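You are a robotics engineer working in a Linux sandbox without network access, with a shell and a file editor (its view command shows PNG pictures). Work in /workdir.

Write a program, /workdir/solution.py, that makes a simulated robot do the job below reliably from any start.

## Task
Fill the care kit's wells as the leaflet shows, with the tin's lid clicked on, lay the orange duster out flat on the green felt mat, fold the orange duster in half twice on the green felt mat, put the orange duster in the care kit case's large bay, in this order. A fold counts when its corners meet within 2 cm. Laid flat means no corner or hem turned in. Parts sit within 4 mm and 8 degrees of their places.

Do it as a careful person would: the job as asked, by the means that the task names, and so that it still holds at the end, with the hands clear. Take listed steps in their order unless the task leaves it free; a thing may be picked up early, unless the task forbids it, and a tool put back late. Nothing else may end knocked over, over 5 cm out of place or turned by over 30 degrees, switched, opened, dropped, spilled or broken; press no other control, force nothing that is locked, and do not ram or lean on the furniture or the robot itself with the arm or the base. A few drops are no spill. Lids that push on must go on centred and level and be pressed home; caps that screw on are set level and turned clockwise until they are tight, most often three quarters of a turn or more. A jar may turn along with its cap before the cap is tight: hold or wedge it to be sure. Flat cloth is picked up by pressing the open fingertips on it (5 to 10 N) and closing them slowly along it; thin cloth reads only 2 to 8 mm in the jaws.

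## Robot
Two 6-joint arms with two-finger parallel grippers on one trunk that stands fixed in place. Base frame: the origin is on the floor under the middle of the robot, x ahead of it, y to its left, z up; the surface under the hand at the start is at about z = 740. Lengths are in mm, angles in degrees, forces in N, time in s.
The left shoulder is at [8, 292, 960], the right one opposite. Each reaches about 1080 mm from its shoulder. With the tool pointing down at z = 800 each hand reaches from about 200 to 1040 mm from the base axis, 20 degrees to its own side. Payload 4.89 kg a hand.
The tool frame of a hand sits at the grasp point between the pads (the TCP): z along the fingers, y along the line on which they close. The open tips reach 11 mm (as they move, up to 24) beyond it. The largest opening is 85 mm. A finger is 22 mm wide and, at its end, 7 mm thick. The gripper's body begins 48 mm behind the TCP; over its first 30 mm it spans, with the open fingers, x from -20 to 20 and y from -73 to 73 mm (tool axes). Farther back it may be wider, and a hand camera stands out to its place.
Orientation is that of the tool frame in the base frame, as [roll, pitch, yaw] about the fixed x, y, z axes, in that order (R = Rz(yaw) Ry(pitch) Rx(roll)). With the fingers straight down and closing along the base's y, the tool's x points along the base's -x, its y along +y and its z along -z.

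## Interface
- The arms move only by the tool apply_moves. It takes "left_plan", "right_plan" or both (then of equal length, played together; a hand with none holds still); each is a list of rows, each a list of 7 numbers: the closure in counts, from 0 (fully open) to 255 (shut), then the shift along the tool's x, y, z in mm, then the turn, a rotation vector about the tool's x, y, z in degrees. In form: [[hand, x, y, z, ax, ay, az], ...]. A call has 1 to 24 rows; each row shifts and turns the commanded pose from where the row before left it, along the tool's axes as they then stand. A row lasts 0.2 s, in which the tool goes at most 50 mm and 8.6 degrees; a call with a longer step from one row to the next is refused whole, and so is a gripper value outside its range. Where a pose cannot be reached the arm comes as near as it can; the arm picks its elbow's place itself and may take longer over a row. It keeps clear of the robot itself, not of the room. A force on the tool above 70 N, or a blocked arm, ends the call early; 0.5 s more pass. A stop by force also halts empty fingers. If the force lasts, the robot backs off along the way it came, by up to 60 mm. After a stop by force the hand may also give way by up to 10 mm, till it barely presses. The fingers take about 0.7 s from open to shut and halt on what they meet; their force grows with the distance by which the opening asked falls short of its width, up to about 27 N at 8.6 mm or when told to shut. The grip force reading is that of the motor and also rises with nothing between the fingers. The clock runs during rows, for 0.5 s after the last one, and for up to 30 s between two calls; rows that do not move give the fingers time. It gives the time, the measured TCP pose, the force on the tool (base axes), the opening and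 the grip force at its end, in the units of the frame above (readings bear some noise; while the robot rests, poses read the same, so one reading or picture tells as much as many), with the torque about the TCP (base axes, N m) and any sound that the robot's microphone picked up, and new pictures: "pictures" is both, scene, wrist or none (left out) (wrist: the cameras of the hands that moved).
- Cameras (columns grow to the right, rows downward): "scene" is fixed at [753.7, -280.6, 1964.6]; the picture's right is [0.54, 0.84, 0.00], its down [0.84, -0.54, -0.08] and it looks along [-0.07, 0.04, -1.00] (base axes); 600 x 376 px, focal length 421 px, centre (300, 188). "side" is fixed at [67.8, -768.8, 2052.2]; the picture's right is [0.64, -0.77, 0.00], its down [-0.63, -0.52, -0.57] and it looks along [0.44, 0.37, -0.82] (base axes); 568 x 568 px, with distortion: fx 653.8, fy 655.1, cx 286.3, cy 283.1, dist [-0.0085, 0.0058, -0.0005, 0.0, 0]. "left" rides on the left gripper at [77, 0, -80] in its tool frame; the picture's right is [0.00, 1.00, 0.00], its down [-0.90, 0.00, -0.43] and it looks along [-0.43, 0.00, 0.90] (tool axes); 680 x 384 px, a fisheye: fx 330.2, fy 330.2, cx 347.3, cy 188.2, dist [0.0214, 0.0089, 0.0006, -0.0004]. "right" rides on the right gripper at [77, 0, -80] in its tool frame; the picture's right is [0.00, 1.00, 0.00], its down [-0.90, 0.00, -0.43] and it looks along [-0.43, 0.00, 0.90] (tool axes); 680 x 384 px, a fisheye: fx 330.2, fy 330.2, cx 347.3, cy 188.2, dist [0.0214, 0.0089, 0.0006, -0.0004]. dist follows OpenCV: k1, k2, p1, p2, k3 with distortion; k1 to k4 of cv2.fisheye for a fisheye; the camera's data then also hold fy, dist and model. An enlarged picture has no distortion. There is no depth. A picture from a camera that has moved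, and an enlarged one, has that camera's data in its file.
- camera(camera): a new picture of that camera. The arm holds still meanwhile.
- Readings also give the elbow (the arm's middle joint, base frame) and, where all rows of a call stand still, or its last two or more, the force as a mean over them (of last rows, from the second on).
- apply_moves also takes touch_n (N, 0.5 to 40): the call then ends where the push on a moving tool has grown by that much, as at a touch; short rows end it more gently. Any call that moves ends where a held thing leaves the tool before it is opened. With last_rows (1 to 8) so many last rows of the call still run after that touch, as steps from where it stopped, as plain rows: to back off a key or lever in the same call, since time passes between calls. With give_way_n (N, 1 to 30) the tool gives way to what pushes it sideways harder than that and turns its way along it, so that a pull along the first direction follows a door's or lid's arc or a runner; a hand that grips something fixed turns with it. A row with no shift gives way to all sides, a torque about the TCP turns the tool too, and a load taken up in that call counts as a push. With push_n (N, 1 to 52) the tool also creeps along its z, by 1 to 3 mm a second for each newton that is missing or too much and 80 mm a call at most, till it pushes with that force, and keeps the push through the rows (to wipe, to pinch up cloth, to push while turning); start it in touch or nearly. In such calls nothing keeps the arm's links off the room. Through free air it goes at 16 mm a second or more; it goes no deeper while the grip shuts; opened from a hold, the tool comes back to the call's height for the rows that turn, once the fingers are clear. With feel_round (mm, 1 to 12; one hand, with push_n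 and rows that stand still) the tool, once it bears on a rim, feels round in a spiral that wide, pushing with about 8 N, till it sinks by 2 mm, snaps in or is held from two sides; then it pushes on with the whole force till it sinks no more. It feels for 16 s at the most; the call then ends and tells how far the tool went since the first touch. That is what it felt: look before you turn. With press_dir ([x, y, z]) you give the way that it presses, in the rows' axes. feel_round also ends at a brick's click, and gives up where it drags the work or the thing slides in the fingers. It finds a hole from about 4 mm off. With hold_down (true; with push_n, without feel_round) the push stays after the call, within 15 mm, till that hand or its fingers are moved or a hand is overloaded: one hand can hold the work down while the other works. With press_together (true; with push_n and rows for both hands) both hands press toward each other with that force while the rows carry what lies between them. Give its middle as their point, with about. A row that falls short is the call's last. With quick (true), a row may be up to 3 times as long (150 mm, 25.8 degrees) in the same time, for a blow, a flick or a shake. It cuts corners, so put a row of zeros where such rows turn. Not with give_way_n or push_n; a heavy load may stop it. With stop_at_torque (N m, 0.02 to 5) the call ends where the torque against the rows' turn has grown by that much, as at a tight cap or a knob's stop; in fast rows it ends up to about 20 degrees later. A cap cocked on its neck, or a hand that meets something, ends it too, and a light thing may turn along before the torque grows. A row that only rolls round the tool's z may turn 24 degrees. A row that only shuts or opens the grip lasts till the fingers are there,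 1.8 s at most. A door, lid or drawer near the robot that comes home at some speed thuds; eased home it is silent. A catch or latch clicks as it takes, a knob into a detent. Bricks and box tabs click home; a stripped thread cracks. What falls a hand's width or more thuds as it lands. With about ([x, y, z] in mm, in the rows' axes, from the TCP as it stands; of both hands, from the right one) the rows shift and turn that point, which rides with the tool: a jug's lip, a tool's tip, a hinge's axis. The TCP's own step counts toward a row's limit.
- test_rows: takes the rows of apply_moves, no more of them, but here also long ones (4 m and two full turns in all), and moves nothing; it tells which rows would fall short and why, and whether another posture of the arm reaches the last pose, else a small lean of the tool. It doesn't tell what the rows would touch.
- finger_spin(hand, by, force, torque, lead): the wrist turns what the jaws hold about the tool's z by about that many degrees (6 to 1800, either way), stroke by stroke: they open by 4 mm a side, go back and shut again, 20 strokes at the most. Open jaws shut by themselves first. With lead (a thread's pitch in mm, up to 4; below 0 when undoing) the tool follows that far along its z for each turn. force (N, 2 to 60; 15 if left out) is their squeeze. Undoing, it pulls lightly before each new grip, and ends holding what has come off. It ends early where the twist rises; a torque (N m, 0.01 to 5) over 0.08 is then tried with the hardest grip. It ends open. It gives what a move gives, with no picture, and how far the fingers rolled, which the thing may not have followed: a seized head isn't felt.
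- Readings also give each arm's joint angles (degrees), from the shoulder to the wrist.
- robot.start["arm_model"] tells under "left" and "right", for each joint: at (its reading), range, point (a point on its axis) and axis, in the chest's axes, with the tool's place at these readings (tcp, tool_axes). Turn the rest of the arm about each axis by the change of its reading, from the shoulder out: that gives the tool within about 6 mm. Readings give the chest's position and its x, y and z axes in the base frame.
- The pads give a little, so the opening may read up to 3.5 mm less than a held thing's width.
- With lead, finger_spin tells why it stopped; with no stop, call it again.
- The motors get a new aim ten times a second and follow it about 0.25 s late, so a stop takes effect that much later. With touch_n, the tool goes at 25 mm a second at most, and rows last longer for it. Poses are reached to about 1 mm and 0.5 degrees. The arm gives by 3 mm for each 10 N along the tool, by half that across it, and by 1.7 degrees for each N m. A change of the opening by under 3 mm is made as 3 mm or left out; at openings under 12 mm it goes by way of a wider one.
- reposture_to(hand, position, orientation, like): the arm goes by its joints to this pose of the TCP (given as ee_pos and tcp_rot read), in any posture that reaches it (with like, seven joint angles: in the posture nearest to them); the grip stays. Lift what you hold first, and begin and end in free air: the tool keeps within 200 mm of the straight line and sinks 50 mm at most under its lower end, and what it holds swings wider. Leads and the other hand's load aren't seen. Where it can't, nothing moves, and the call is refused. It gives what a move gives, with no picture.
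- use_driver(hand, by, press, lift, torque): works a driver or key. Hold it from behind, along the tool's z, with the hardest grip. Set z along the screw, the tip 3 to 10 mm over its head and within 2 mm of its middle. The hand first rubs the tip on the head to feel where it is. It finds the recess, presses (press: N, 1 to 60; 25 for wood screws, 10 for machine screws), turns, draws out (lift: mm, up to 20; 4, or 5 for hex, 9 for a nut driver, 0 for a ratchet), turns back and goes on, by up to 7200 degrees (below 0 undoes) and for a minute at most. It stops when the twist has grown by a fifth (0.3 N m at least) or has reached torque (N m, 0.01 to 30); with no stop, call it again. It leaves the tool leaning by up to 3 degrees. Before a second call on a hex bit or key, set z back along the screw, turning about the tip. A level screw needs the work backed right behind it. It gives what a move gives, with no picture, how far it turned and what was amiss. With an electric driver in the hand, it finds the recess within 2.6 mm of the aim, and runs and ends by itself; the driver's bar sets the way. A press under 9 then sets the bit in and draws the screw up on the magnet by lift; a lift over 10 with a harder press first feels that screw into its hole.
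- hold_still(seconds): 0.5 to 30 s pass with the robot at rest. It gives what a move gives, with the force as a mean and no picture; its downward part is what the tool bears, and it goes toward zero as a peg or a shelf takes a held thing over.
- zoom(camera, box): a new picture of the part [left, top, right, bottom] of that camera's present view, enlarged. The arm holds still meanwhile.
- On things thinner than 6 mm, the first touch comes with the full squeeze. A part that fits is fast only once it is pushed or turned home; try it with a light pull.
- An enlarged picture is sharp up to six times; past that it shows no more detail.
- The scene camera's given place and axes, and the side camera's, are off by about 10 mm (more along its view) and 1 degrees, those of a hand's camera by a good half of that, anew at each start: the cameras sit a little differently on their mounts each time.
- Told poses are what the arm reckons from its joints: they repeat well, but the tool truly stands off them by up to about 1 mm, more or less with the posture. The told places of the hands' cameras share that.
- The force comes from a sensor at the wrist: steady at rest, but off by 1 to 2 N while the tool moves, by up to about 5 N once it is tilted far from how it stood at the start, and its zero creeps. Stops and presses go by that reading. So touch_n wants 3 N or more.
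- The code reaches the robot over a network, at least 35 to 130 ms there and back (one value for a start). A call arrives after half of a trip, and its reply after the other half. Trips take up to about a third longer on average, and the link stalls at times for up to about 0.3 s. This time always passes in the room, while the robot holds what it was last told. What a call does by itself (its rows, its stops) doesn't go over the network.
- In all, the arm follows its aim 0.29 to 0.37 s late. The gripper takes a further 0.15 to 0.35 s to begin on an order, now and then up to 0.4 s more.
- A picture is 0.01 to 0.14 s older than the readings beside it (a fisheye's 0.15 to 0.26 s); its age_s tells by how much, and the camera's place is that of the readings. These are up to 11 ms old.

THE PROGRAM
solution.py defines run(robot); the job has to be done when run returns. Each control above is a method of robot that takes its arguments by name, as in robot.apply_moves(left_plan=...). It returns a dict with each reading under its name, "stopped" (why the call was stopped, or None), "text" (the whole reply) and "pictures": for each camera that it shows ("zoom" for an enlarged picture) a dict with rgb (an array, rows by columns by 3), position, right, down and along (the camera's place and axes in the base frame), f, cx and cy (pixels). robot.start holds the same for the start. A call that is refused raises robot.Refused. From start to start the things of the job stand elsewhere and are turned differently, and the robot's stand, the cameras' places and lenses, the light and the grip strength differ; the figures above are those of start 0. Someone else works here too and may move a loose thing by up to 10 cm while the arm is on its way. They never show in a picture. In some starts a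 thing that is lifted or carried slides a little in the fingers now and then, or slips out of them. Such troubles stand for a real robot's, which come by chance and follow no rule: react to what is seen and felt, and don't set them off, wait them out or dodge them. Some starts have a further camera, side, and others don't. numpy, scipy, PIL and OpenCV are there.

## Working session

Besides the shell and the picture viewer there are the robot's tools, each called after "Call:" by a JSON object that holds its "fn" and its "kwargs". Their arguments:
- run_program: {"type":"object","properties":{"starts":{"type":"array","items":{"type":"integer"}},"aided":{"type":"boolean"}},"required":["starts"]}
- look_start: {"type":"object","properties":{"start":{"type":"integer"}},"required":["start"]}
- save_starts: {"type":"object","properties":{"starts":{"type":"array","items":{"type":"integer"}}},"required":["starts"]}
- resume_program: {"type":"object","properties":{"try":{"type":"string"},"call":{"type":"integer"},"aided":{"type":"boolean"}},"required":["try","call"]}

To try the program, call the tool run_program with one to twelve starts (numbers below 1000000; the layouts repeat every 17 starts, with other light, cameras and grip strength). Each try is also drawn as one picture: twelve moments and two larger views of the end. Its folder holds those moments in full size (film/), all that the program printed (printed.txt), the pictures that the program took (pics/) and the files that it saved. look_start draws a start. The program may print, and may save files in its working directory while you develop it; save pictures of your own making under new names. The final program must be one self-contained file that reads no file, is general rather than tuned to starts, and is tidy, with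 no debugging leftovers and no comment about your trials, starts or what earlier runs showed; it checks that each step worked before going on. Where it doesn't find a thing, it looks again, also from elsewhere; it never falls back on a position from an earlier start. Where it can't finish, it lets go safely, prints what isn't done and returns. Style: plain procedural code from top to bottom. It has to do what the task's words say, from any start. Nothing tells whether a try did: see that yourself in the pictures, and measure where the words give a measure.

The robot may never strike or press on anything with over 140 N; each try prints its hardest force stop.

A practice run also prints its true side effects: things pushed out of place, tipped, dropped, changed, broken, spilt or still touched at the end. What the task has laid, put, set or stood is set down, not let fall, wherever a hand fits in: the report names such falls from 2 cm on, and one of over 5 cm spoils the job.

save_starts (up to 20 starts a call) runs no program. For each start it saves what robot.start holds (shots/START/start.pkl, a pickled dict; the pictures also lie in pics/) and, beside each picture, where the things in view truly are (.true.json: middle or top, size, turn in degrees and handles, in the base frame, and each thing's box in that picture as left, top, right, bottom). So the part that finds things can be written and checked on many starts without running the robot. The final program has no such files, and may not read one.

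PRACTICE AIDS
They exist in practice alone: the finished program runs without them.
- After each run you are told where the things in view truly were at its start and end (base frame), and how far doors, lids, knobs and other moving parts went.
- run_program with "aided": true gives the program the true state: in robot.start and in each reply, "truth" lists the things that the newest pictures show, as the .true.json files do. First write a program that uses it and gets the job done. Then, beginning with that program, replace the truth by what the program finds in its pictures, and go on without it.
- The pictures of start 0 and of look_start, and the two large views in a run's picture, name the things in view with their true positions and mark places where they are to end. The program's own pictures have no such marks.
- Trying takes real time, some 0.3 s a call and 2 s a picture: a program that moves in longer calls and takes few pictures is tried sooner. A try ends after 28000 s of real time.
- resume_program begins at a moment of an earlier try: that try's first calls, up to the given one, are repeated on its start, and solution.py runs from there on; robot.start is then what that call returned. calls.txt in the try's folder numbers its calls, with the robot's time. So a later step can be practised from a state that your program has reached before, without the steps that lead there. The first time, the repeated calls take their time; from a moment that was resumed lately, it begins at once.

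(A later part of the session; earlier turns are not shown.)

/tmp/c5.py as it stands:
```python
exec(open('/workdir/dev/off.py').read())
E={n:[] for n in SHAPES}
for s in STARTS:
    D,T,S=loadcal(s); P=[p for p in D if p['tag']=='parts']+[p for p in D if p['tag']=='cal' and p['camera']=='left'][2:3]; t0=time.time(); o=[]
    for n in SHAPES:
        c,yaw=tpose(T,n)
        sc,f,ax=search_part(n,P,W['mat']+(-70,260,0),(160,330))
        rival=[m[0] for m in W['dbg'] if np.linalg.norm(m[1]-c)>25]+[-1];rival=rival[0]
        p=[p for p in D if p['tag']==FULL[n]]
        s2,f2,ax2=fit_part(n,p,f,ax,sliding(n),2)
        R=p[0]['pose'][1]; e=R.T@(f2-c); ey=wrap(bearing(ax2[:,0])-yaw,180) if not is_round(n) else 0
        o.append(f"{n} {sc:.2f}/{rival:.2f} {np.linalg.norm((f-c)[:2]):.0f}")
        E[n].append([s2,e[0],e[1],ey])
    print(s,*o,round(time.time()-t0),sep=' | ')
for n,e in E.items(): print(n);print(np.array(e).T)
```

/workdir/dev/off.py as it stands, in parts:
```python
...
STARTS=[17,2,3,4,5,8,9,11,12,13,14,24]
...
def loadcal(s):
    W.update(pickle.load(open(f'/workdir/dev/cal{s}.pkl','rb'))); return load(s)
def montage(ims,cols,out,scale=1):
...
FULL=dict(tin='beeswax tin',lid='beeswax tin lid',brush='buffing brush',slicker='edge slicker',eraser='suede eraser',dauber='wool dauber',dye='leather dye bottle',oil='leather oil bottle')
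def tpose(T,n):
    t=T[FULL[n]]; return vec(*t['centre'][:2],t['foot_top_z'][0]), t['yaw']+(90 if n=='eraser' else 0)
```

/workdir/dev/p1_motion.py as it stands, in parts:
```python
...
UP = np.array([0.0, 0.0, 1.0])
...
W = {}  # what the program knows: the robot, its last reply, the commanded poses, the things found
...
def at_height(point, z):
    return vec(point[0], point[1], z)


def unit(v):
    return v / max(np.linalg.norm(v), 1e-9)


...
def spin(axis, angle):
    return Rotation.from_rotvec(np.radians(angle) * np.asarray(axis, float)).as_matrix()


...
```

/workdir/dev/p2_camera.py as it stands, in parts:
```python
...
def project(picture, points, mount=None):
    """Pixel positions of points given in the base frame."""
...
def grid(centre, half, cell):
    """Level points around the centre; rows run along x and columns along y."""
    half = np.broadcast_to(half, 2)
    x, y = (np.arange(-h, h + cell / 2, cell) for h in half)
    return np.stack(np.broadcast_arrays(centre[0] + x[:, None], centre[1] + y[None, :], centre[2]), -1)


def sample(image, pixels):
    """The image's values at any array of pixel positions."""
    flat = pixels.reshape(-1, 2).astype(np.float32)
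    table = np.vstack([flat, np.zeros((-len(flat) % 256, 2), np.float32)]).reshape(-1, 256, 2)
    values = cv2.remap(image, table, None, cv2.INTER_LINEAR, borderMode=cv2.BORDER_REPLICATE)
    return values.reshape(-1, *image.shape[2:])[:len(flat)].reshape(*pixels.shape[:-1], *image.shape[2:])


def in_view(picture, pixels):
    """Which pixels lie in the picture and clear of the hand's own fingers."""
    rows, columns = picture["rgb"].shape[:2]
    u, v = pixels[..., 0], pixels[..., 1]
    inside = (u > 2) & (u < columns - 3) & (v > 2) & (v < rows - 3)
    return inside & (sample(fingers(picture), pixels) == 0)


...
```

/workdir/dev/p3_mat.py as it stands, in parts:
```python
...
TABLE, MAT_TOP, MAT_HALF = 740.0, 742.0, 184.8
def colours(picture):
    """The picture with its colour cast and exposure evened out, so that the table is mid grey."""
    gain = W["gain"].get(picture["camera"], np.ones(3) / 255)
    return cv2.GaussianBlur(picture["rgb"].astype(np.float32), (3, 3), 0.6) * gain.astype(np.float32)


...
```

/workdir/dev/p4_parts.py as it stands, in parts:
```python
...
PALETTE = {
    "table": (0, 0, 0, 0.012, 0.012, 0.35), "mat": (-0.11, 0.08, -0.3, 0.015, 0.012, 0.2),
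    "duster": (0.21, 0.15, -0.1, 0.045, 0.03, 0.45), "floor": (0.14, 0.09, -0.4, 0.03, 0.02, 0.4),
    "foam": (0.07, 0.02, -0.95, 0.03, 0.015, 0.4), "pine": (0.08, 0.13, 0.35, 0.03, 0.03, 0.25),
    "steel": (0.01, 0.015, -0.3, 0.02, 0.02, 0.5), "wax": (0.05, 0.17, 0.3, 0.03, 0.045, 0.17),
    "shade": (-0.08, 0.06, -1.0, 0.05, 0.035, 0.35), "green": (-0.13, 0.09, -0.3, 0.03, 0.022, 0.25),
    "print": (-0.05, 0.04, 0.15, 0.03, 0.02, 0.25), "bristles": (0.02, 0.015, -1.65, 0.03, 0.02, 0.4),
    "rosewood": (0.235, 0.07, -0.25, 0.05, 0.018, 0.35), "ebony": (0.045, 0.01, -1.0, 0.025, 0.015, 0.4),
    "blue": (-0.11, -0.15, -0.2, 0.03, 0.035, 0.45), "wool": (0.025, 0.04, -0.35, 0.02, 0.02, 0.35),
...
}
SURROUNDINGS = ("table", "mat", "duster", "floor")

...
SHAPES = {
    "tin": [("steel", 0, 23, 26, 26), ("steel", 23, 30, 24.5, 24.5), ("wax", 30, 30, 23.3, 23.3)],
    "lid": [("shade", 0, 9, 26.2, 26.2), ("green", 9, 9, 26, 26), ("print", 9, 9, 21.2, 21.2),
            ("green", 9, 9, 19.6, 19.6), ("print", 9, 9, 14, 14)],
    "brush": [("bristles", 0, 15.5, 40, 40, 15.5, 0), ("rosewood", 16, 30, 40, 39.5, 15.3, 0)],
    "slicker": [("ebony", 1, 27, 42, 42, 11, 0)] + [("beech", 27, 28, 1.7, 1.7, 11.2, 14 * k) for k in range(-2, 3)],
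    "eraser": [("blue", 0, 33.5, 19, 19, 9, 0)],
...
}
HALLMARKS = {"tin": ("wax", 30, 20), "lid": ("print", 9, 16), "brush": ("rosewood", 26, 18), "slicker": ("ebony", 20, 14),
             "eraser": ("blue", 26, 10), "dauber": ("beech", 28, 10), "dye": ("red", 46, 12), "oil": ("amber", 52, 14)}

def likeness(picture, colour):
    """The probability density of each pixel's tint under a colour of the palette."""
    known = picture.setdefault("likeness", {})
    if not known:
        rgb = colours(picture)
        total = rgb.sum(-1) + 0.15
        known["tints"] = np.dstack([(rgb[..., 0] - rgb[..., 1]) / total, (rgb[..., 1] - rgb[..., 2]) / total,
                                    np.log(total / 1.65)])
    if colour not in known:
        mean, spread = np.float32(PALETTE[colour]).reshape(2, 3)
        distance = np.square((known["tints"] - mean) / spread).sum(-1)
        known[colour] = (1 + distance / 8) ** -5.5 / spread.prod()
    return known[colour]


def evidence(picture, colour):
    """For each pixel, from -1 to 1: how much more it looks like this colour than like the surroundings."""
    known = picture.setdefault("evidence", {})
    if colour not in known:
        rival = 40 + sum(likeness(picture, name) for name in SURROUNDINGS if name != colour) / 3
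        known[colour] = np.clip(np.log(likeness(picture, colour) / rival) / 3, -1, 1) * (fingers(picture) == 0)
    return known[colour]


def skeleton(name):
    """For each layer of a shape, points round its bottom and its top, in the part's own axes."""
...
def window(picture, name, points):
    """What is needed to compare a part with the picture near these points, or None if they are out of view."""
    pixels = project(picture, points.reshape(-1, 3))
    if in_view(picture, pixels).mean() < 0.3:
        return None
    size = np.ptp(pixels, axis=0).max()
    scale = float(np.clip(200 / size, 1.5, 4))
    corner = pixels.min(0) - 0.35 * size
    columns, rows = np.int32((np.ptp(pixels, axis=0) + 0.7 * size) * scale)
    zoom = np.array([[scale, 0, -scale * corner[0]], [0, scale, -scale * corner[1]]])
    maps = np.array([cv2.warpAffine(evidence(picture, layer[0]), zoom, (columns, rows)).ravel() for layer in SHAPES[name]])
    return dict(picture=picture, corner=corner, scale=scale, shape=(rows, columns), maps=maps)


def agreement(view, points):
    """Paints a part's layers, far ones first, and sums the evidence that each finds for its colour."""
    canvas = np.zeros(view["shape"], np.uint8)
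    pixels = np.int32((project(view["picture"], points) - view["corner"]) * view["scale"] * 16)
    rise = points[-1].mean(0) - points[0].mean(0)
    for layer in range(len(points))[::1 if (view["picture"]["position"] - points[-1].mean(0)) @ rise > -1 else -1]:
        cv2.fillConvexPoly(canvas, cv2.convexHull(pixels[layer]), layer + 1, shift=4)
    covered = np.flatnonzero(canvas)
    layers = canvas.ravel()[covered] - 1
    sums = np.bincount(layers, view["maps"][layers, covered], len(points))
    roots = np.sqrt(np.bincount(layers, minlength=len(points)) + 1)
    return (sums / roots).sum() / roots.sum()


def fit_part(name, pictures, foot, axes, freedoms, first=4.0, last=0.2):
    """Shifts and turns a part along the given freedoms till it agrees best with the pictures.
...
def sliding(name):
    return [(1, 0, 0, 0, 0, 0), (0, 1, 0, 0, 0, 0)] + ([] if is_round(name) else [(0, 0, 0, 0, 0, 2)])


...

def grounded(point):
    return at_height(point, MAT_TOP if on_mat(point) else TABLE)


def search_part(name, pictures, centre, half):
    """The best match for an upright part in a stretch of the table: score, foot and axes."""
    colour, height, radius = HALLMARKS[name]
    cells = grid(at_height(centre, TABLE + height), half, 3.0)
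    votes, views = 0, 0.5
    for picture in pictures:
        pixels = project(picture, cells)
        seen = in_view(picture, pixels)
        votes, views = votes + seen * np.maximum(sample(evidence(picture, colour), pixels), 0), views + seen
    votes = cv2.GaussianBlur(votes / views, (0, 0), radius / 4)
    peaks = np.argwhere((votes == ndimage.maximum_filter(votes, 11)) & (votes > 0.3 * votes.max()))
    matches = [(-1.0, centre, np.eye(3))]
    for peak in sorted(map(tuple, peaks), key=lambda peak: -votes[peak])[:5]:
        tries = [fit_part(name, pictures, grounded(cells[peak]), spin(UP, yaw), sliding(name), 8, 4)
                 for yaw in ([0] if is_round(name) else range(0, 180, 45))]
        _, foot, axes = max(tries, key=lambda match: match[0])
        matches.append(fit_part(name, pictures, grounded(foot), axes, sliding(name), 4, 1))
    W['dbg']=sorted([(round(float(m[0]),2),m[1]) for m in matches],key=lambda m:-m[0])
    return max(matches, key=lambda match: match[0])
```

```bash
cd /workdir; python3 - <<'E'
p='/workdir/dev/p4_parts.py'; s=open(p).read()
s=s.replace('"ebony": (0.045, 0.01, -1.0, 0.025, 0.015, 0.4),','"ebony": (0.045, 0.01, -0.7, 0.022, 0.018, 0.45),\n    "band": (0.08, 0.08, 0.05, 0.022, 0.028, 0.28), "shadow": (0, 0, -0.7, 0.013, 0.013, 0.3),')
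s=s.replace('("beech", 27, 28, 1.7','("band", 27, 28, 1.7')
s=s.replace('SURROUNDINGS = ("table", "mat"','SURROUNDINGS = ("table", "shadow", "mat"')
a=s.index('HALLMARKS = {'); b=s.index('def likeness')
s=s[:a]+'''HALLMARKS = {"tin": {"wax": 30}, "lid": {"print": 9, "green": 9}, "brush": {"rosewood": 26},
             "slicker": {"ebony": 24, "band": 27}, "eraser": {"blue": 26}, "dauber": {"beech": 30},
             "dye": {"red": 46}, "oil": {"amber": 52}}


'''+s[b:]
a=s.index('    colour, height, radius = HALLMARKS'); b=s.index('    peaks = np.argwhere')
s=s[:a]+'''    votes = 1.0
    for colour, height in HALLMARKS[name].items():
        cells = grid(at_height(centre, TABLE + height), half, 3.0)
        total, views = 0, 0.5
        for picture in pictures:
            pixels = project(picture, cells)
            seen = in_view(picture, pixels)
            total, views = total + seen * sample(np.maximum(evidence(picture, colour), 0), pixels), views + seen
        votes = votes * cv2.GaussianBlur(total / views, (0, 0), SHAPES[name][0][3] / 8 + 1)
'''+s[b:]
s=s.replace('sliding(name), 8, 4)','sliding(name), 7, 3)').replace('range(0, 180, 45)','range(0, 180, 30)').replace('matches.append(fit_part(name, pictures, grounded(foot), axes, sliding(name), 4, 1))','''along = [(*axes[:, 0], 0, 0, 0)]
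        matches.append(fit_part(name, pictures, grounded(foot), axes, along + sliding(name), 14, 0.8))''')
open(p,'w').write(s)
E
python3 /tmp/c5.py | head -27
```

```text
17 | tin 0.59/-1.00 1 | lid 0.25/-1.00 2 | brush 0.50/-1.00 1 | slicker 0.39/0.31 2 | eraser 0.78/-1.00 2 | dauber 0.65/-0.10 1 | dye 0.29/-1.00 2 | oil 0.35/-0.40 3 | 6
2 | tin 0.32/-1.00 2 | lid 0.16/-1.00 1 | brush 0.44/-1.00 1 | slicker 0.29/0.29 289 | eraser 0.80/-1.00 1 | dauber 0.45/-0.11 2 | dye 0.39/-1.00 2 | oil 0.26/-1.00 1 | 6
3 | tin 0.58/-1.00 0 | lid 0.23/-1.00 0 | brush 0.58/-1.00 1 | slicker 0.27/0.25 1 | eraser 0.60/-1.00 3 | dauber 0.69/-0.06 1 | dye 0.29/-1.00 1 | oil 0.28/-1.00 2 | 6
4 | tin 0.18/-1.00 1 | lid -0.43/-1.00 1 | brush 0.52/-1.00 0 | slicker 0.45/0.14 0 | eraser 0.83/-1.00 1 | dauber 0.65/-0.36 0 | dye 0.44/-1.00 1 | oil 0.43/-0.27 1 | 4
5 | tin 0.29/-1.00 1 | lid 0.22/-1.00 0 | brush 0.56/-1.00 1 | slicker 0.34/0.28 2 | eraser 0.76/-1.00 1 | dauber 0.35/0.19 1 | dye 0.24/-1.00 1 | oil 0.36/-1.00 1 | 4
8 | tin 0.27/-0.63 1 | lid 0.20/-1.00 1 | brush 0.45/-1.00 1 | slicker 0.33/0.33 659 | eraser 0.72/-1.00 1 | dauber -0.02/-0.02 250 | dye 0.33/-1.00 1 | oil 0.24/-0.44 2 | 5
9 | tin 0.50/-0.26 3 | lid 0.10/-1.00 2 | brush 0.62/-1.00 1 | slicker 0.34/-1.00 2 | eraser -0.98/-1.00 22 | dauber 0.66/0.01 0 | dye 0.30/-1.00 2 | oil 0.27/-0.32 2 | 5
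11 | tin 0.47/-1.00 2 | lid 0.18/-1.00 1 | brush 0.49/-1.00 1 | slicker 0.26/-0.41 2 | eraser 0.67/-1.00 1 | dauber 0.12/-0.03 1 | dye 0.29/-0.70 2 | oil 0.30/-0.41 2 | 5
12 | tin 0.56/-1.00 2 | lid 0.22/-1.00 1 | brush 0.53/-1.00 1 | slicker 0.23/0.23 83 | eraser 0.85/-1.00 1 | dauber 0.57/-0.30 2 | dye 0.37/-1.00 0 | oil 0.43/-0.28 1 | 5
13 | tin 0.54/-1.00 1 | lid 0.18/-1.00 1 | brush 0.51/-1.00 2 | slicker 0.31/0.31 98 | eraser 0.79/-1.00 1 | dauber 0.56/-0.32 2 | dye 0.39/-1.00 1 | oil 0.33/-0.35 1 | 5
14 | tin 0.41/-1.00 2 | lid 0.23/-1.00 0 | brush 0.48/-1.00 1 | slicker 0.48/-1.00 1 | eraser 0.86/-1.00 1 | dauber 0.21/0.21 138 | dye 0.39/-1.00 2 | oil 0.31/-0.50 3 | 4
24 | tin 0.37/-1.00 3 | lid 0.14/-1.00 3 | brush 0.59/-1.00 2 | slicker 0.42/-0.46 3 | eraser 0.83/-1.00 2 | dauber -0.09/-0.09 217 | dye 0.36/-1.00 2 | oil 0.39/-0.42 4 | 5
tin
[[ 0.65  0.47  0.58  0.46  0.44  0.47  0.46  0.51  0.62  0.59  0.6   0.49]
 [-1.39  0.03 -0.26 -0.22  0.01  0.02  0.82  0.63  0.2   0.58 -0.38 -0.92]
 [ 1.07  0.49 -0.02  0.85  1.63  1.36 -0.84  1.12  0.23 -0.72  0.82 -1.18]
 [ 0.    0.    0.    0.    0.    0.    0.    0.    0.    0.    0.    0.  ]]
lid
[[ 0.41  0.25  0.38 -0.37  0.27  0.31  0.27  0.34  0.36  0.39  0.4   0.25]
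 [-1.02  0.28 -0.14 -0.72  0.26 -0.49  1.07  0.63 -0.17  1.58 -0.25 -0.29]
 [ 0.95 -1.01 -0.15  1.48  0.63 -0.64 -0.96  0.12  0.35 -0.1   0.2  -1.68]
 [ 0.    0.    0.    0.    0.    0.    0.    0.    0.    0.    0.    0.  ]]
brush
[[ 0.61  0.61  0.73  0.7   0.67  0.54  0.74  0.73  0.63  0.59  0.73  0.68]
 [-1.42 -0.3  -0.64  0.51  0.12 -0.84  0.04  0.27 -0.05  1.24  0.03  0.54]
 [-0.06  0.93 -0.46  0.47  0.04  0.37  0.61 -0.82 -0.34 -0.5  -0.32 -1.5 ]
 [ 0.    0.25  0.75 -0.    0.   -0.5   0.    1.   -1.    0.    0.5  -0.  ]]
```

```bash
cd /workdir; cat > /tmp/c8.py <<'E'
exec(open('/workdir/dev/off.py').read())
ims=[]
for s,n in ((2,'slicker'),(8,'slicker'),(12,'slicker'),(13,'slicker'),(14,'dauber'),(5,'dauber'),(8,'dauber')):
    D,T,S=loadcal(s); P=[p for p in D if p['tag']=='parts']+[p for p in D if p['tag']=='cal' and p['camera']=='left'][2:3]
    sc,f,ax=search_part(n,P,W['mat']+(-70,260,0),(160,330)); print(s,n,[(a,b-W['mat']) for a,b in W['dbg']],tpose(T,n)[0]-W['mat'])
    for p in P:
        im=p['rgb'].copy(); cv2.polylines(im,[cv2.convexHull(np.int32(project(p,(f+skeleton(n)@ax.T).reshape(-1,3))))],True,(255,0,255),2); ims.append(im)
montage(ims,4,'a.png',0.62)
E
python3 /tmp/c8.py
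```

```text
2 slicker [(0.29, array([113.06, 548.36,  -2.  ])), (0.06, array([-174.89,  500.58,   -2.  ])), (-0.32, array([ -2.23, 229.72,  -2.  ])), (-0.45, array([-146.5 ,  216.38,   -2.  ])), (-0.49, array([-39.44, 277.63,  -2.  ])), (-1.0, array([-70., 260.,   0.]))] [-172.22  502.38   -2.  ]
8 slicker [(0.33, array([-258.44, -118.55,   -2.  ])), (0.19, array([ 23.38, 475.  ,  -2.  ])), (0.06, array([-245.22,  106.76,   -2.  ])), (-0.51, array([ 13.25, 306.38,  -2.  ])), (-1.0, array([-70., 260.,   0.]))] [ 23.64 477.14  -2.  ]
12 slicker [(0.23, array([110.25, 544.  ,  -2.  ])), (0.21, array([107.53, 531.71,  -2.  ])), (-1.0, array([-70., 260.,   0.])), (-1.0, array([-268.5,   39.5,   -2. ]))] [ 46.7  490.65  -2.  ]
13 slicker [(0.31, array([133.26, 544.81,  -2.  ])), (0.12, array([110.42, 547.37,  -2.  ])), (-1.0, array([-70., 260.,   0.]))] [ 37.71 522.72  -2.  ]
14 dauber [(0.21, array([-230.,  274.,   -2.])), (0.1, array([-230.88,  321.25,   -2.  ])), (0.08, array([-230.88,  521.88,   -2.  ])), (0.04, array([-234.38,   76.62,   -2.  ])), (-0.6, array([-41.25, 157.88,   0.  ])), (-1.0, array([-70., 260.,   0.]))] [-102.25  221.55   -2.  ]
5 dauber [(0.35, array([-200.  ,  189.38,   -2.  ])), (0.19, array([  1. , 218.5,  -2. ])), (-0.03, array([-85.62, 121.  ,   0.  ])), (-0.32, array([-50.88, 173.12,   0.  ])), (-0.34, array([-52.88, 489.75,  -2.  ])), (-1.0, array([-70., 260.,   0.]))] [-198.74  189.62   -2.  ]
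8 dauber [(-0.02, array([ 15.62, 234.88,  -2.  ])), (-0.04, array([-59.38, 102.62,   0.  ])), (-0.14, array([-196.62,   93.25,   -2.  ])), (-0.24, array([-54.25, 173.62,   0.  ])), (-0.34, array([-113.  ,   81.12,    0.  ])), (-1.0, array([-70., 260.,   0.]))] [-193.36   98.14   -3.  ]
```

View /workdir/pics/a.png

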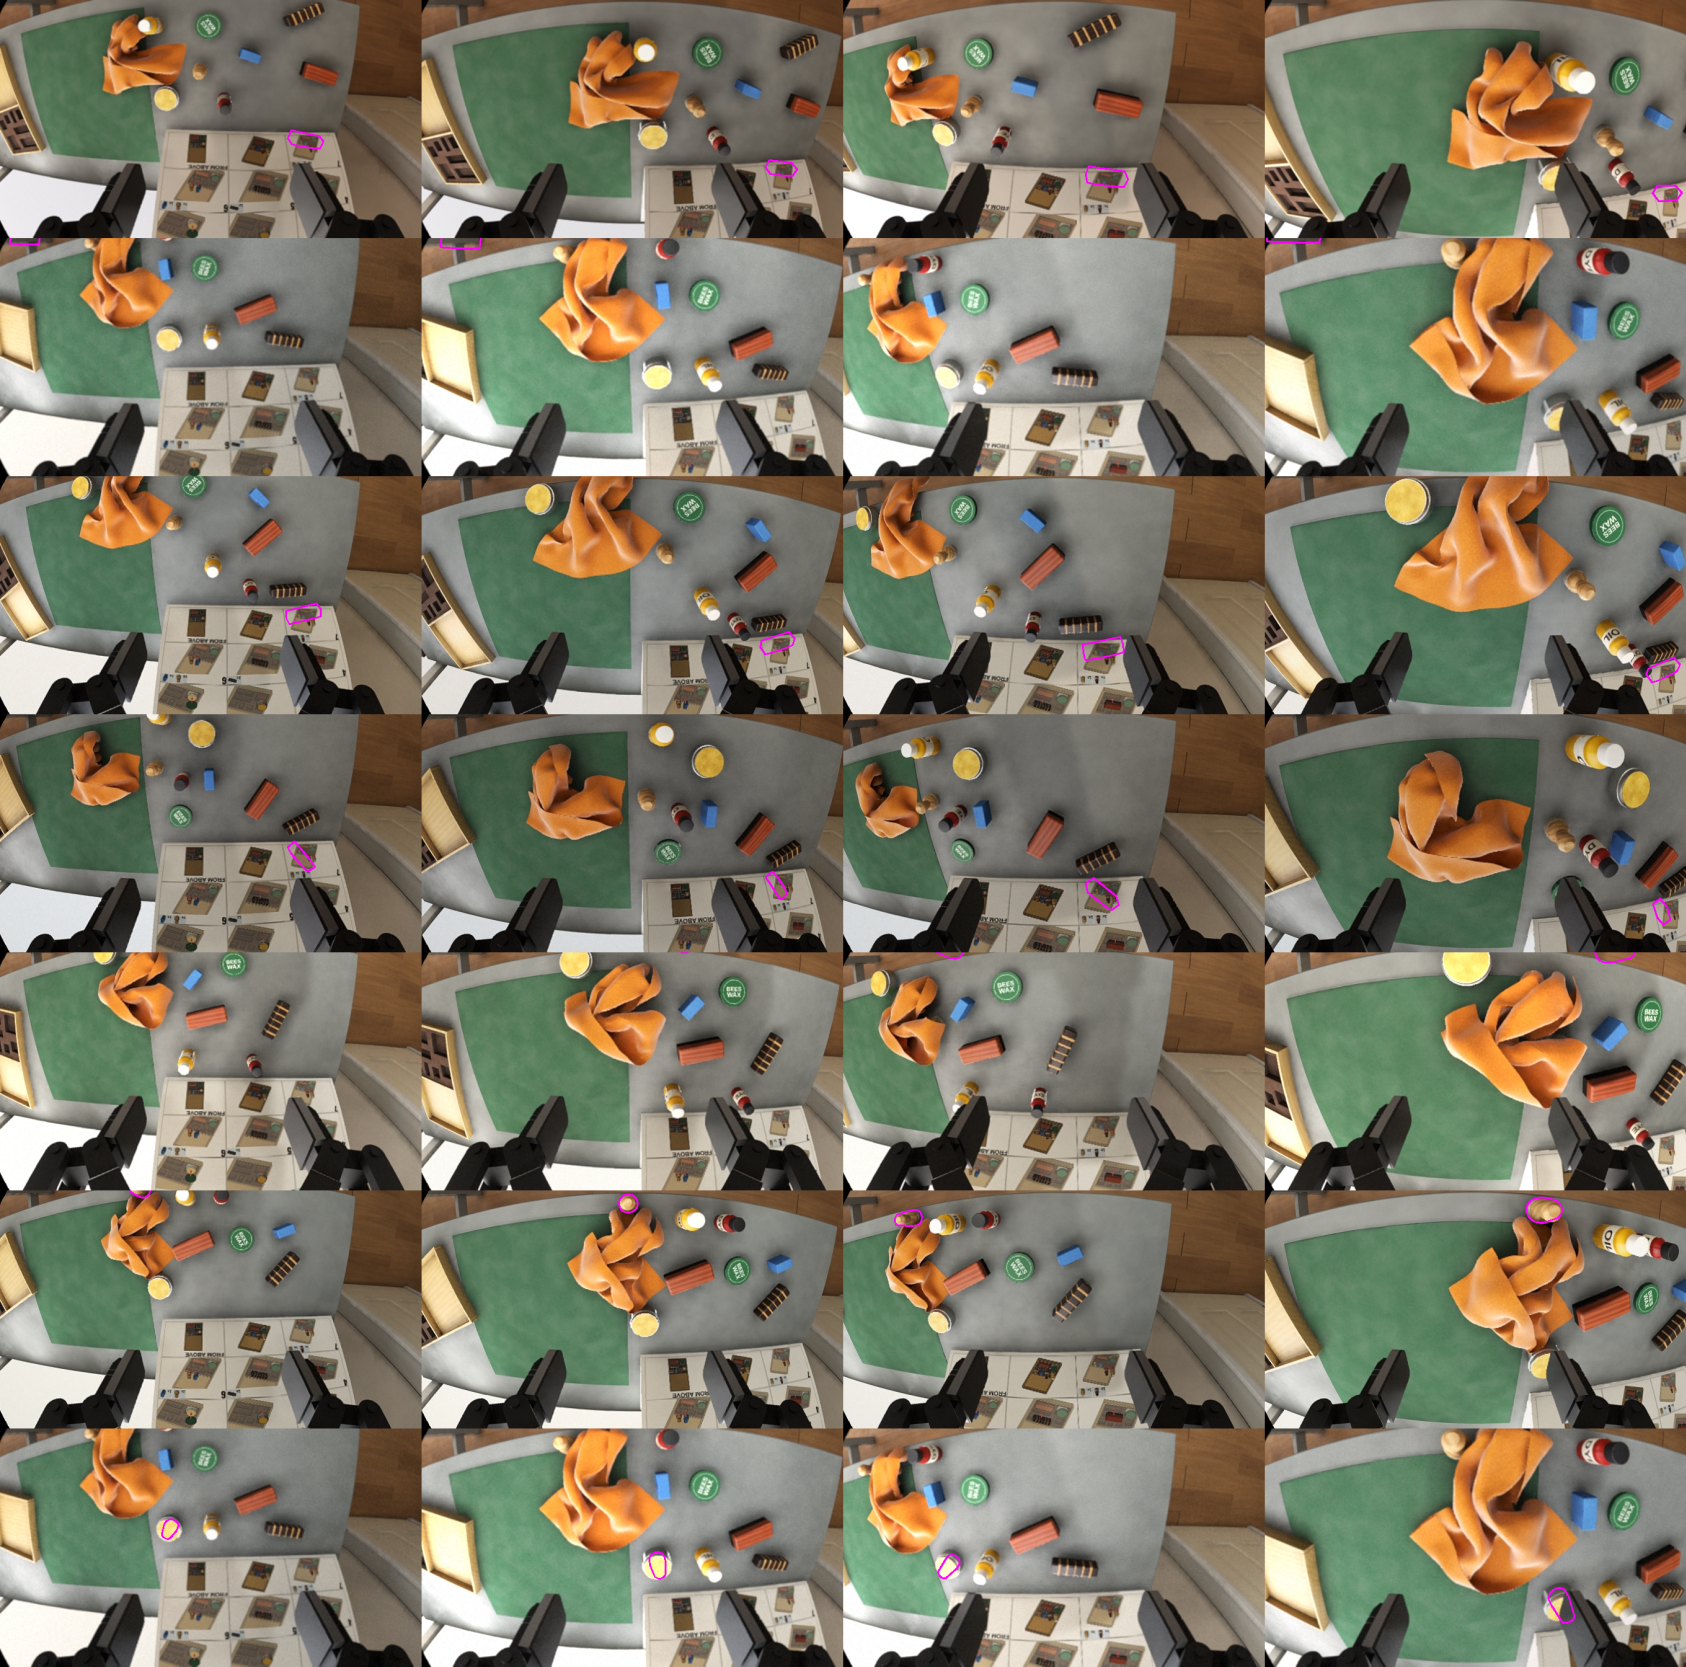

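```bash
cd /workdir; python3 - <<'E'
p='/workdir/dev/p4_parts.py'; s=open(p).read()
s=s.replace('''        rival = 40 + sum(likeness(picture, name) for name in SURROUNDINGS if name != colour) / 3
''','''        rival = 40 + sum(likeness(picture, name) / (3 if name in SURROUNDINGS else 25) for name in PALETTE if name != colour)
''')
s=s.replace('''    maps = np.array([cv2.warpAffine(evidence(picture, layer[0]), zoom, (columns, rows)).ravel() for layer in SHAPES[name]])
''','''    maps = [evidence(picture, layer[0]) for layer in SHAPES[name]]
    maps.append(np.maximum(0, np.max([evidence(picture, colour) for colour in HALLMARKS[name]], 0)))
    maps = np.array([cv2.warpAffine(image, zoom, (columns, rows)).ravel() for image in maps])
''')
s=s.replace('''    rise = points[-1].mean(0) - points[0].mean(0)
''','''    cv2.polylines(canvas, [cv2.convexHull(pixels.reshape(-1, 2))], True, len(points) + 1, len(canvas) // 10, shift=4)
    rise = points[-1].mean(0) - points[0].mean(0)
''')
s=s.replace('''    sums = np.bincount(layers, view["maps"][layers, covered], len(points))
    roots = np.sqrt(np.bincount(layers, minlength=len(points)) + 1)
    return (sums / roots).sum() / roots.sum()
''','''    areas = np.bincount(layers, minlength=len(points) + 1) + 1
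    means = np.bincount(layers, view["maps"][layers, covered], len(points) + 1) / areas
    return np.average(means[:-1], weights=np.sqrt(areas[:-1])) - means[-1]
''')
s=s.replace('''    peaks = np.argwhere((votes == ndimage.maximum_filter(votes, 11)) & (votes > 0.3 * votes.max()))''','''    votes = votes * on_table(cells)
    peaks = np.argwhere((votes == ndimage.maximum_filter(votes, 11)) & (votes > 0.15 * votes.max()))''')
s=s.replace('''def grounded(point):''','''def on_table(point, margin=0.0):
    """Whether a place lies on the open part of the table: past its near edge and short of the leaflet."""
    ahead, left = np.moveaxis(point - W["mat"], -1, 0)[:2]
    return (ahead > margin - 222) & (left < 600 - margin) & ((ahead < 88 - margin) | (left < 205 - margin))


def grounded(point):''')
open(p,'w').write(s)
E
python3 /tmp/c5.py
```

```text
17 | tin 0.47/-1.00 1 | lid 0.09/-1.00 2 | brush 0.45/-1.00 1 | slicker 0.24/-0.25 2 | eraser 0.76/-1.00 2 | dauber 0.41/0.01 1 | dye 0.21/-1.00 2 | oil 0.25/-0.56 4 | 7
2 | tin 0.19/-0.50 2 | lid 0.09/-1.00 1 | brush 0.39/-0.61 1 | slicker -0.12/-0.12 282 | eraser 0.77/-1.00 1 | dauber 0.30/-0.36 2 | dye 0.28/-0.69 2 | oil 0.16/-1.00 1 | 9
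3 | tin 0.47/-0.48 1 | lid 0.12/-1.00 1 | brush 0.54/-1.00 2 | slicker 0.14/-1.00 1 | eraser 0.59/-1.00 2 | dauber 0.48/-0.20 1 | dye 0.20/-1.00 1 | oil 0.16/-0.56 2 | 6
4 | tin 0.03/-0.56 1 | lid -0.44/-1.00 1 | brush 0.48/-1.00 0 | slicker 0.30/-1.00 0 | eraser 0.82/-1.00 1 | dauber 0.47/-0.54 1 | dye 0.34/-0.40 1 | oil 0.33/-0.42 1 | 9
5 | tin 0.15/-0.38 1 | lid 0.12/-1.00 0 | brush 0.53/-1.00 1 | slicker 0.28/0.00 1 | eraser 0.75/-1.00 1 | dauber 0.19/-0.31 1 | dye 0.16/-0.45 1 | oil 0.24/-0.63 1 | 9
8 | tin 0.15/-0.49 1 | lid 0.11/-1.00 1 | brush 0.41/-1.00 1 | slicker 0.01/0.00 1 | eraser 0.71/-1.00 1 | dauber -0.27/-0.27 136 | dye 0.26/-1.00 1 | oil 0.15/0.00 2 | 9
9 | tin 0.41/-0.48 3 | lid 0.07/-1.00 2 | brush 0.58/-1.00 1 | slicker 0.10/-1.00 2 | eraser -0.99/-1.00 22 | dauber 0.44/-0.15 1 | dye 0.23/-1.00 2 | oil 0.19/-0.54 2 | 8
11 | tin 0.38/-1.00 2 | lid 0.11/-1.00 1 | brush 0.46/-1.00 1 | slicker 0.07/-0.16 2 | eraser 0.66/-1.00 2 | dauber -0.02/-0.52 2 | dye 0.21/-0.73 2 | oil 0.22/-0.19 2 | 8
12 | tin 0.39/-1.00 2 | lid 0.10/-1.00 0 | brush 0.49/-1.00 1 | slicker -0.26/-0.26 41 | eraser 0.83/-1.00 1 | dauber 0.41/-0.42 1 | dye 0.29/-1.00 0 | oil 0.32/-0.75 1 | 8
13 | tin 0.43/-0.36 1 | lid 0.06/-1.00 1 | brush 0.48/-1.00 2 | slicker -0.29/-0.29 42 | eraser 0.77/-1.00 1 | dauber 0.42/-0.45 2 | dye 0.29/-1.00 1 | oil 0.23/-0.55 1 | 7
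14 | tin 0.33/-1.00 2 | lid 0.10/-1.00 0 | brush 0.43/-1.00 1 | slicker 0.32/-0.18 0 | eraser 0.84/-1.00 1 | dauber 0.05/0.05 142 | dye 0.30/0.00 2 | oil 0.23/-0.55 3 | 7
24 | tin 0.27/-1.00 3 | lid 0.02/-1.00 3 | brush 0.53/-1.00 2 | slicker 0.30/-0.68 3 | eraser 0.81/-1.00 2 | dauber -0.34/-0.34 131 | dye 0.26/-0.53 2 | oil 0.32/-0.61 4 | 7
tin
[[ 0.57  0.37  0.49  0.4   0.3   0.37  0.36  0.44  0.48  0.54  0.48  0.42]
 [-1.39  0.03  0.11  0.03  0.26  0.02  1.07  0.88  0.2   0.58 -0.38 -0.92]
 [ 1.07  0.49 -0.02  1.1   1.38  1.36 -0.84  1.12  0.35 -0.72  0.82 -1.18]
 [ 0.    0.    0.    0.    0.    0.    0.    0.    0.    0.    0.    0.  ]]
lid
[[ 0.31  0.19  0.3  -0.38  0.21  0.26  0.24  0.28  0.3   0.33  0.33  0.19]
 [-1.27  0.03 -0.26 -0.47  0.01 -0.61  1.07  0.38 -0.3   1.33 -0.5  -0.54]
 [ 0.82 -1.01 -0.4   1.48  0.76 -0.89 -1.21  0.12  0.35 -0.1   0.2  -1.68]
 [ 0.    0.    0.    0.    0.    0.    0.    0.    0.    0.    0.    0.  ]]
brush
[[ 0.58  0.58  0.72  0.69  0.65  0.51  0.71  0.72  0.61  0.58  0.71  0.64]
 [-0.88 -0.36 -0.52  0.51 -0.11 -0.77  0.21  0.27 -0.05  1.44 -0.03  0.64]
 [ 0.08  0.53 -0.24  0.47 -0.06  0.03  0.07 -0.82 -0.34 -0.68 -0.15 -1.38]
 [ 0.   -0.25  0.75 -0.   -1.   -0.5  -0.5   1.   -1.   -0.25  0.5  -0.  ]]
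slicker
[[  0.58  -0.32   0.56   0.54   0.12  -0.13  -0.08  -0.11  -0.57  -0.63   0.06   0.61]
 [ -0.98 -93.14  -0.86   0.4    0.39   1.18   0.87  -0.39 -19.92 -18.13   0.3   -1.46]
 [  1.47 265.14  -0.32   0.1    0.66   0.68   0.4    1.11  20.3   31.24   0.09  -0.93]
 [  0.   -47.    -0.25  -0.25   0.75   0.     0.     0.   -76.   -80.5   -1.75  -0.5 ]]
eraser
[[  0.9    0.91   0.92   0.89   0.76   0.79   0.     0.89   0.91   0.85   0.82   0.87]
 [ -1.99   0.19   0.22   0.    -0.7   -0.59 -99.2   -0.28  -0.91   0.33  -0.79  -1.19]
 [ -0.31   0.72  -0.67   0.76   1.16  -0.22 -33.43   2.19   0.07   0.17   0.49  -0.87]
 [  0.    -1.    -0.25   0.5   -0.5    0.5   21.25   0.    -0.5    0.75  -1.    -0.75]]
dauber
[[   0.49    0.36    0.55    0.43    0.46   -0.4     0.5     0.07    0.38    0.44   -1.     -0.49]
 [   0.24    1.03    1.11    0.41    0.76 -155.85    0.45    0.5     0.58    1.96  129.35   -8.08]
 [   1.32   -0.64   -0.52    0.85    0.     -8.05   -0.71    0.38    0.85    0.16   58.85 -131.07]
 [   0.      0.      0.      0.      0.      0.      0.      0.      0.      0.      0.      0.  ]]
dye
[[ 0.25  0.37  0.35  0.33  0.41  0.39  0.31  0.43  0.38  0.38  0.37  0.41]
 [-1.01  0.03 -0.76 -0.22 -0.49  0.26  0.2   1.    0.2   1.33 -0.75 -1.17]
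 [ 1.45 -0.88 -0.28  0.23 -0.24 -0.14 -1.46  0.13  0.98 -0.46  0.7  -1.05]
 [ 0.    0.    0.    0.    0.    0.    0.    0.    0.    0.    0.    0.  ]]
oil
[[ 0.44  0.47  0.31  0.52  0.5   0.29  0.34  0.43  0.42  0.44  0.41  0.44]
 [-2.14 -0.59 -1.14 -0.09 -1.49 -1.11 -0.68 -0.38 -0.92  0.21 -2.   -1.42]
 [ 0.95 -0.63  0.35  0.85  0.26 -0.52 -1.71  0.99  1.11  0.16  0.58 -1.3 ]
 [ 0.    0.    0.    0.    0.    0.    0.    0.    0.    0.    0.    0.  ]]
```

```bash
cd /workdir; cat > /tmp/c9.py <<'E'
exec(open('/workdir/dev/off.py').read())
ims=[]
for s in STARTS:
    D,T,S=loadcal(s); n='slicker'; c,yaw=tpose(T,n)
    for p in [p for p in D if p['tag']==FULL[n]]+[p for p in D if p['tag']=='parts'][2:]:
        sc,f,ax=fit_part(n,[p],c,spin(UP,yaw),sliding(n),1)
        pts=f+skeleton(n)@ax.T
        t=p['likeness']['tints']
        o=[]
        for key,xs in (('ebony',[-36,-21,-7,7,21,36]),('band',[-28,-14,0,14,28])):
            P=np.array([(x,y,28) for x in xs for y in (-6,0,6)])@ax.T+f
            o+=[np.median(sample(t,project(p,P)),0),round(float(sample(evidence(p,key),project(p,P)).mean()),2)]
        print(s,p['tag'][:5],round(sc,2),*o)
        q=np.int32(project(p,c+UP*20)); k=np.array([max(q[0]-70,0),max(q[1]-70,0)]); sl=np.s_[k[1]:k[1]+140,k[0]:k[0]+140]
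        ims.append(np.hstack([colours(p)[sl],np.dstack([(evidence(p,'band')[sl]+1)/2,(evidence(p,'ebony')[sl]+1)/2,0*evidence(p,'ebony')[sl]])]))
montage(ims,6,'a.png')
E
python3 /tmp/c9.py
```

```text
17 edge  0.06 [ 0.05  0.01 -0.33] 0.57 [0.08 0.08 0.36] 0.86
17 parts 0.52 [ 0.07  0.02 -0.57] 0.73 [0.08 0.09 0.3 ] 0.91
2 edge  0.6 [ 0.06  0.01 -0.72] 0.81 [0.07 0.08 0.08] 0.94
2 parts 0.23 [ 0.09  0.03 -1.01] 0.08 [0.09 0.1  0.03] 0.83
3 edge  0.04 [ 0.07  0.03 -0.67] 0.63 [0.08 0.09 0.18] 0.87
3 parts 0.59 [ 0.06  0.02 -0.51] 0.85 [0.07 0.08 0.24] 0.98
4 edge  0.12 [ 0.03 -0.   -0.22] 0.5 [0.07 0.07 0.25] 0.94
4 parts 0.1 [ 0.03 -0.   -0.11] 0.25 [0.06 0.05 0.25] 0.77
5 edge  0.11 [ 0.03 -0.01 -0.25] 0.25 [0.06 0.06 0.22] 0.92
5 parts 0.54 [ 0.03 -0.   -0.41] 0.46 [0.06 0.06 0.15] 0.96
8 edge  0.27 [ 0.09  0.03 -1.02] 0.03 [ 0.09  0.11 -0.  ] 0.66
8 parts 0.27 [ 0.03 -0.01 -0.27] 0.17 [0.06 0.05 0.09] 0.76
9 edge  -0.09 [ 0.1   0.03 -1.05] 0.04 [0.08 0.1  0.06] 0.77
9 parts 0.04 [ 0.02 -0.01 -0.1 ] -0.07 [0.03 0.06 0.24] 0.14
11 edge  -0.12 [ 0.09  0.03 -1.01] 0.02 [0.1  0.1  0.12] 0.61
11 parts 0.23 [ 0.03 -0.01  0.04] -0.09 [0.06 0.05 0.38] 0.67
12 edge  0.14 [ 0.06  0.02 -0.62] 0.85 [0.09 0.09 0.18] 0.82
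12 parts 0.29 [ 0.03 -0.   -0.37] 0.24 [0.07 0.06 0.07] 0.94
13 edge  0.17 [ 0.04 -0.   -0.38] 0.57 [0.08 0.08 0.14] 0.91
13 parts 0.28 [ 0.06  0.02 -0.87] 0.63 [0.09 0.07 0.05] 0.92
14 edge  0.5 [ 0.03  0.   -0.14] 0.23 [0.06 0.07 0.35] 0.85
14 parts 0.55 [ 0.04  0.   -0.29] 0.52 [0.05 0.06 0.22] 0.85
24 edge  0.2 [ 0.04  0.   -0.45] 0.58 [0.08 0.07 0.16] 0.95
24 parts 0.44 [ 0.07  0.02 -0.91] 0.5 [0.09 0.08 0.03] 0.96
```

View /workdir/pics/a.png

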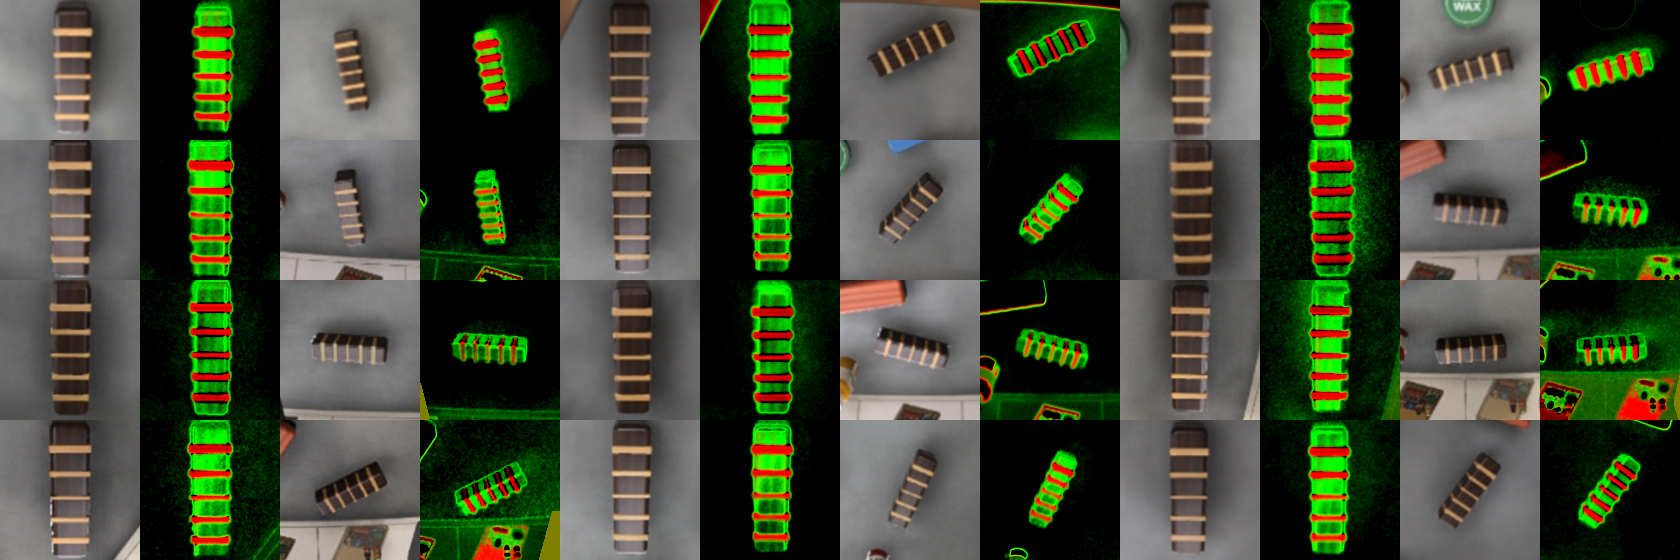

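```bash
cd /workdir; python3 - <<'E'
p='/workdir/dev/p4_parts.py'; s=open(p).read()
s=s.replace('rise = points[-1].mean(0) - points[0].mean(0)\n','rise = unit(points[0, -1] - points[0, points.shape[1] // 2 - 1])\n').replace("@ rise > -1 else","@ rise > 0 else")
s=s.replace('"ebony": (0.045, 0.01, -0.7, 0.022, 0.018, 0.45),','"ebony": (0.08, 0.025, -0.95, 0.02, 0.012, 0.3, 0.035, 0, -0.3, 0.013, 0.012, 0.25),')
s=s.replace('''        mean, spread = np.float32(PALETTE[colour]).reshape(2, 3)
        distance = np.square((known["tints"] - mean) / spread).sum(-1)
        known[colour] = (1 + distance / 8) ** -5.5 / spread.prod()
''','''        known[colour] = np.mean([(1 + np.square((known["tints"] - mean) / spread).sum(-1) / 8) ** -5.5 / spread.prod()
                                 for mean, spread in np.float32(PALETTE[colour]).reshape(-1, 2, 3)], 0)
''')
s=s.replace('''"foam": (0.07, 0.02, -0.95, 0.03, 0.015, 0.4), ''','')
open(p,'w').write(s)
E
python3 /tmp/c5.py | sed -n '1,12p;28,32p'
```

```text
17 | tin 0.48/-1.00 1 | lid 0.09/-1.00 2 | brush 0.47/-1.00 1 | slicker 0.34/-1.00 2 | eraser 0.76/-1.00 2 | dauber 0.41/0.01 1 | dye 0.22/-1.00 2 | oil 0.25/-0.56 4 | 6
2 | tin 0.20/-0.49 2 | lid 0.09/-1.00 1 | brush 0.40/-0.60 1 | slicker 0.26/-0.54 0 | eraser 0.77/-1.00 1 | dauber 0.31/-0.34 2 | dye 0.31/-0.69 2 | oil 0.16/-1.00 1 | 7
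3 | tin 0.47/-0.47 1 | lid 0.12/-1.00 1 | brush 0.55/-1.00 2 | slicker 0.39/-1.00 1 | eraser 0.59/-1.00 2 | dauber 0.48/-0.20 1 | dye 0.22/-1.00 1 | oil 0.16/-0.56 2 | 7
4 | tin 0.03/-0.56 1 | lid -0.44/-1.00 1 | brush 0.49/-1.00 0 | slicker 0.36/-1.00 0 | eraser 0.82/-1.00 1 | dauber 0.47/-0.54 1 | dye 0.36/-0.23 1 | oil 0.33/-0.42 1 | 8
5 | tin 0.16/-0.38 1 | lid 0.12/-1.00 0 | brush 0.54/-1.00 1 | slicker 0.38/-0.36 1 | eraser 0.75/-1.00 1 | dauber 0.20/-0.31 1 | dye 0.18/-0.44 1 | oil 0.24/-0.63 1 | 8
8 | tin 0.15/-0.48 1 | lid 0.11/-1.00 1 | brush 0.42/-1.00 1 | slicker 0.27/-0.10 2 | eraser 0.71/-1.00 1 | dauber -0.26/-0.26 136 | dye 0.27/-1.00 1 | oil 0.16/0.00 2 | 9
9 | tin 0.41/-0.48 3 | lid 0.07/-1.00 2 | brush 0.59/-1.00 1 | slicker 0.34/-0.09 2 | eraser -0.99/-1.00 22 | dauber 0.44/-0.15 1 | dye 0.24/-1.00 2 | oil 0.19/-0.54 2 | 8
11 | tin 0.38/-1.00 2 | lid 0.11/-1.00 1 | brush 0.47/-1.00 1 | slicker 0.24/-0.16 2 | eraser 0.66/-1.00 2 | dauber -0.01/-0.52 2 | dye 0.22/-0.73 2 | oil 0.23/-0.19 2 | 7
12 | tin 0.40/-1.00 2 | lid 0.10/-1.00 0 | brush 0.50/-1.00 1 | slicker 0.17/-1.00 0 | eraser 0.83/-1.00 1 | dauber 0.42/-0.42 1 | dye 0.30/-1.00 0 | oil 0.33/-0.75 1 | 6
13 | tin 0.43/-0.36 1 | lid 0.06/-1.00 1 | brush 0.49/-1.00 2 | slicker 0.13/-1.00 1 | eraser 0.77/-1.00 1 | dauber 0.43/-0.45 2 | dye 0.31/-1.00 1 | oil 0.23/-0.55 1 | 6
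14 | tin 0.33/-1.00 2 | lid 0.10/-1.00 0 | brush 0.44/-1.00 1 | slicker 0.44/-1.00 1 | eraser 0.84/-1.00 1 | dauber 0.05/0.05 142 | dye 0.32/-0.42 2 | oil 0.23/-0.55 3 | 6
24 | tin 0.27/-1.00 3 | lid 0.02/-1.00 3 | brush 0.54/-1.00 2 | slicker 0.41/-1.00 3 | eraser 0.81/-1.00 2 | dauber -0.34/-0.34 131 | dye 0.28/-0.49 2 | oil 0.32/-0.61 4 | 6
slicker
[[ 0.67  0.67  0.68  0.68  0.56  0.49  0.56  0.46  0.64  0.68  0.6   0.71]
 [-1.19 -1.1  -0.94  0.4   0.04  0.55  0.09 -0.78 -0.2  -0.77 -0.22 -1.38]
 [ 1.25 -0.59 -0.1   0.13  0.62  0.45  0.22  0.95 -1.12 -0.11  0.55 -1.1 ]
 [-1.   -0.5  -1.    0.    0.5   0.25  0.    0.25  0.5   0.25  0.   -0.25]]
```

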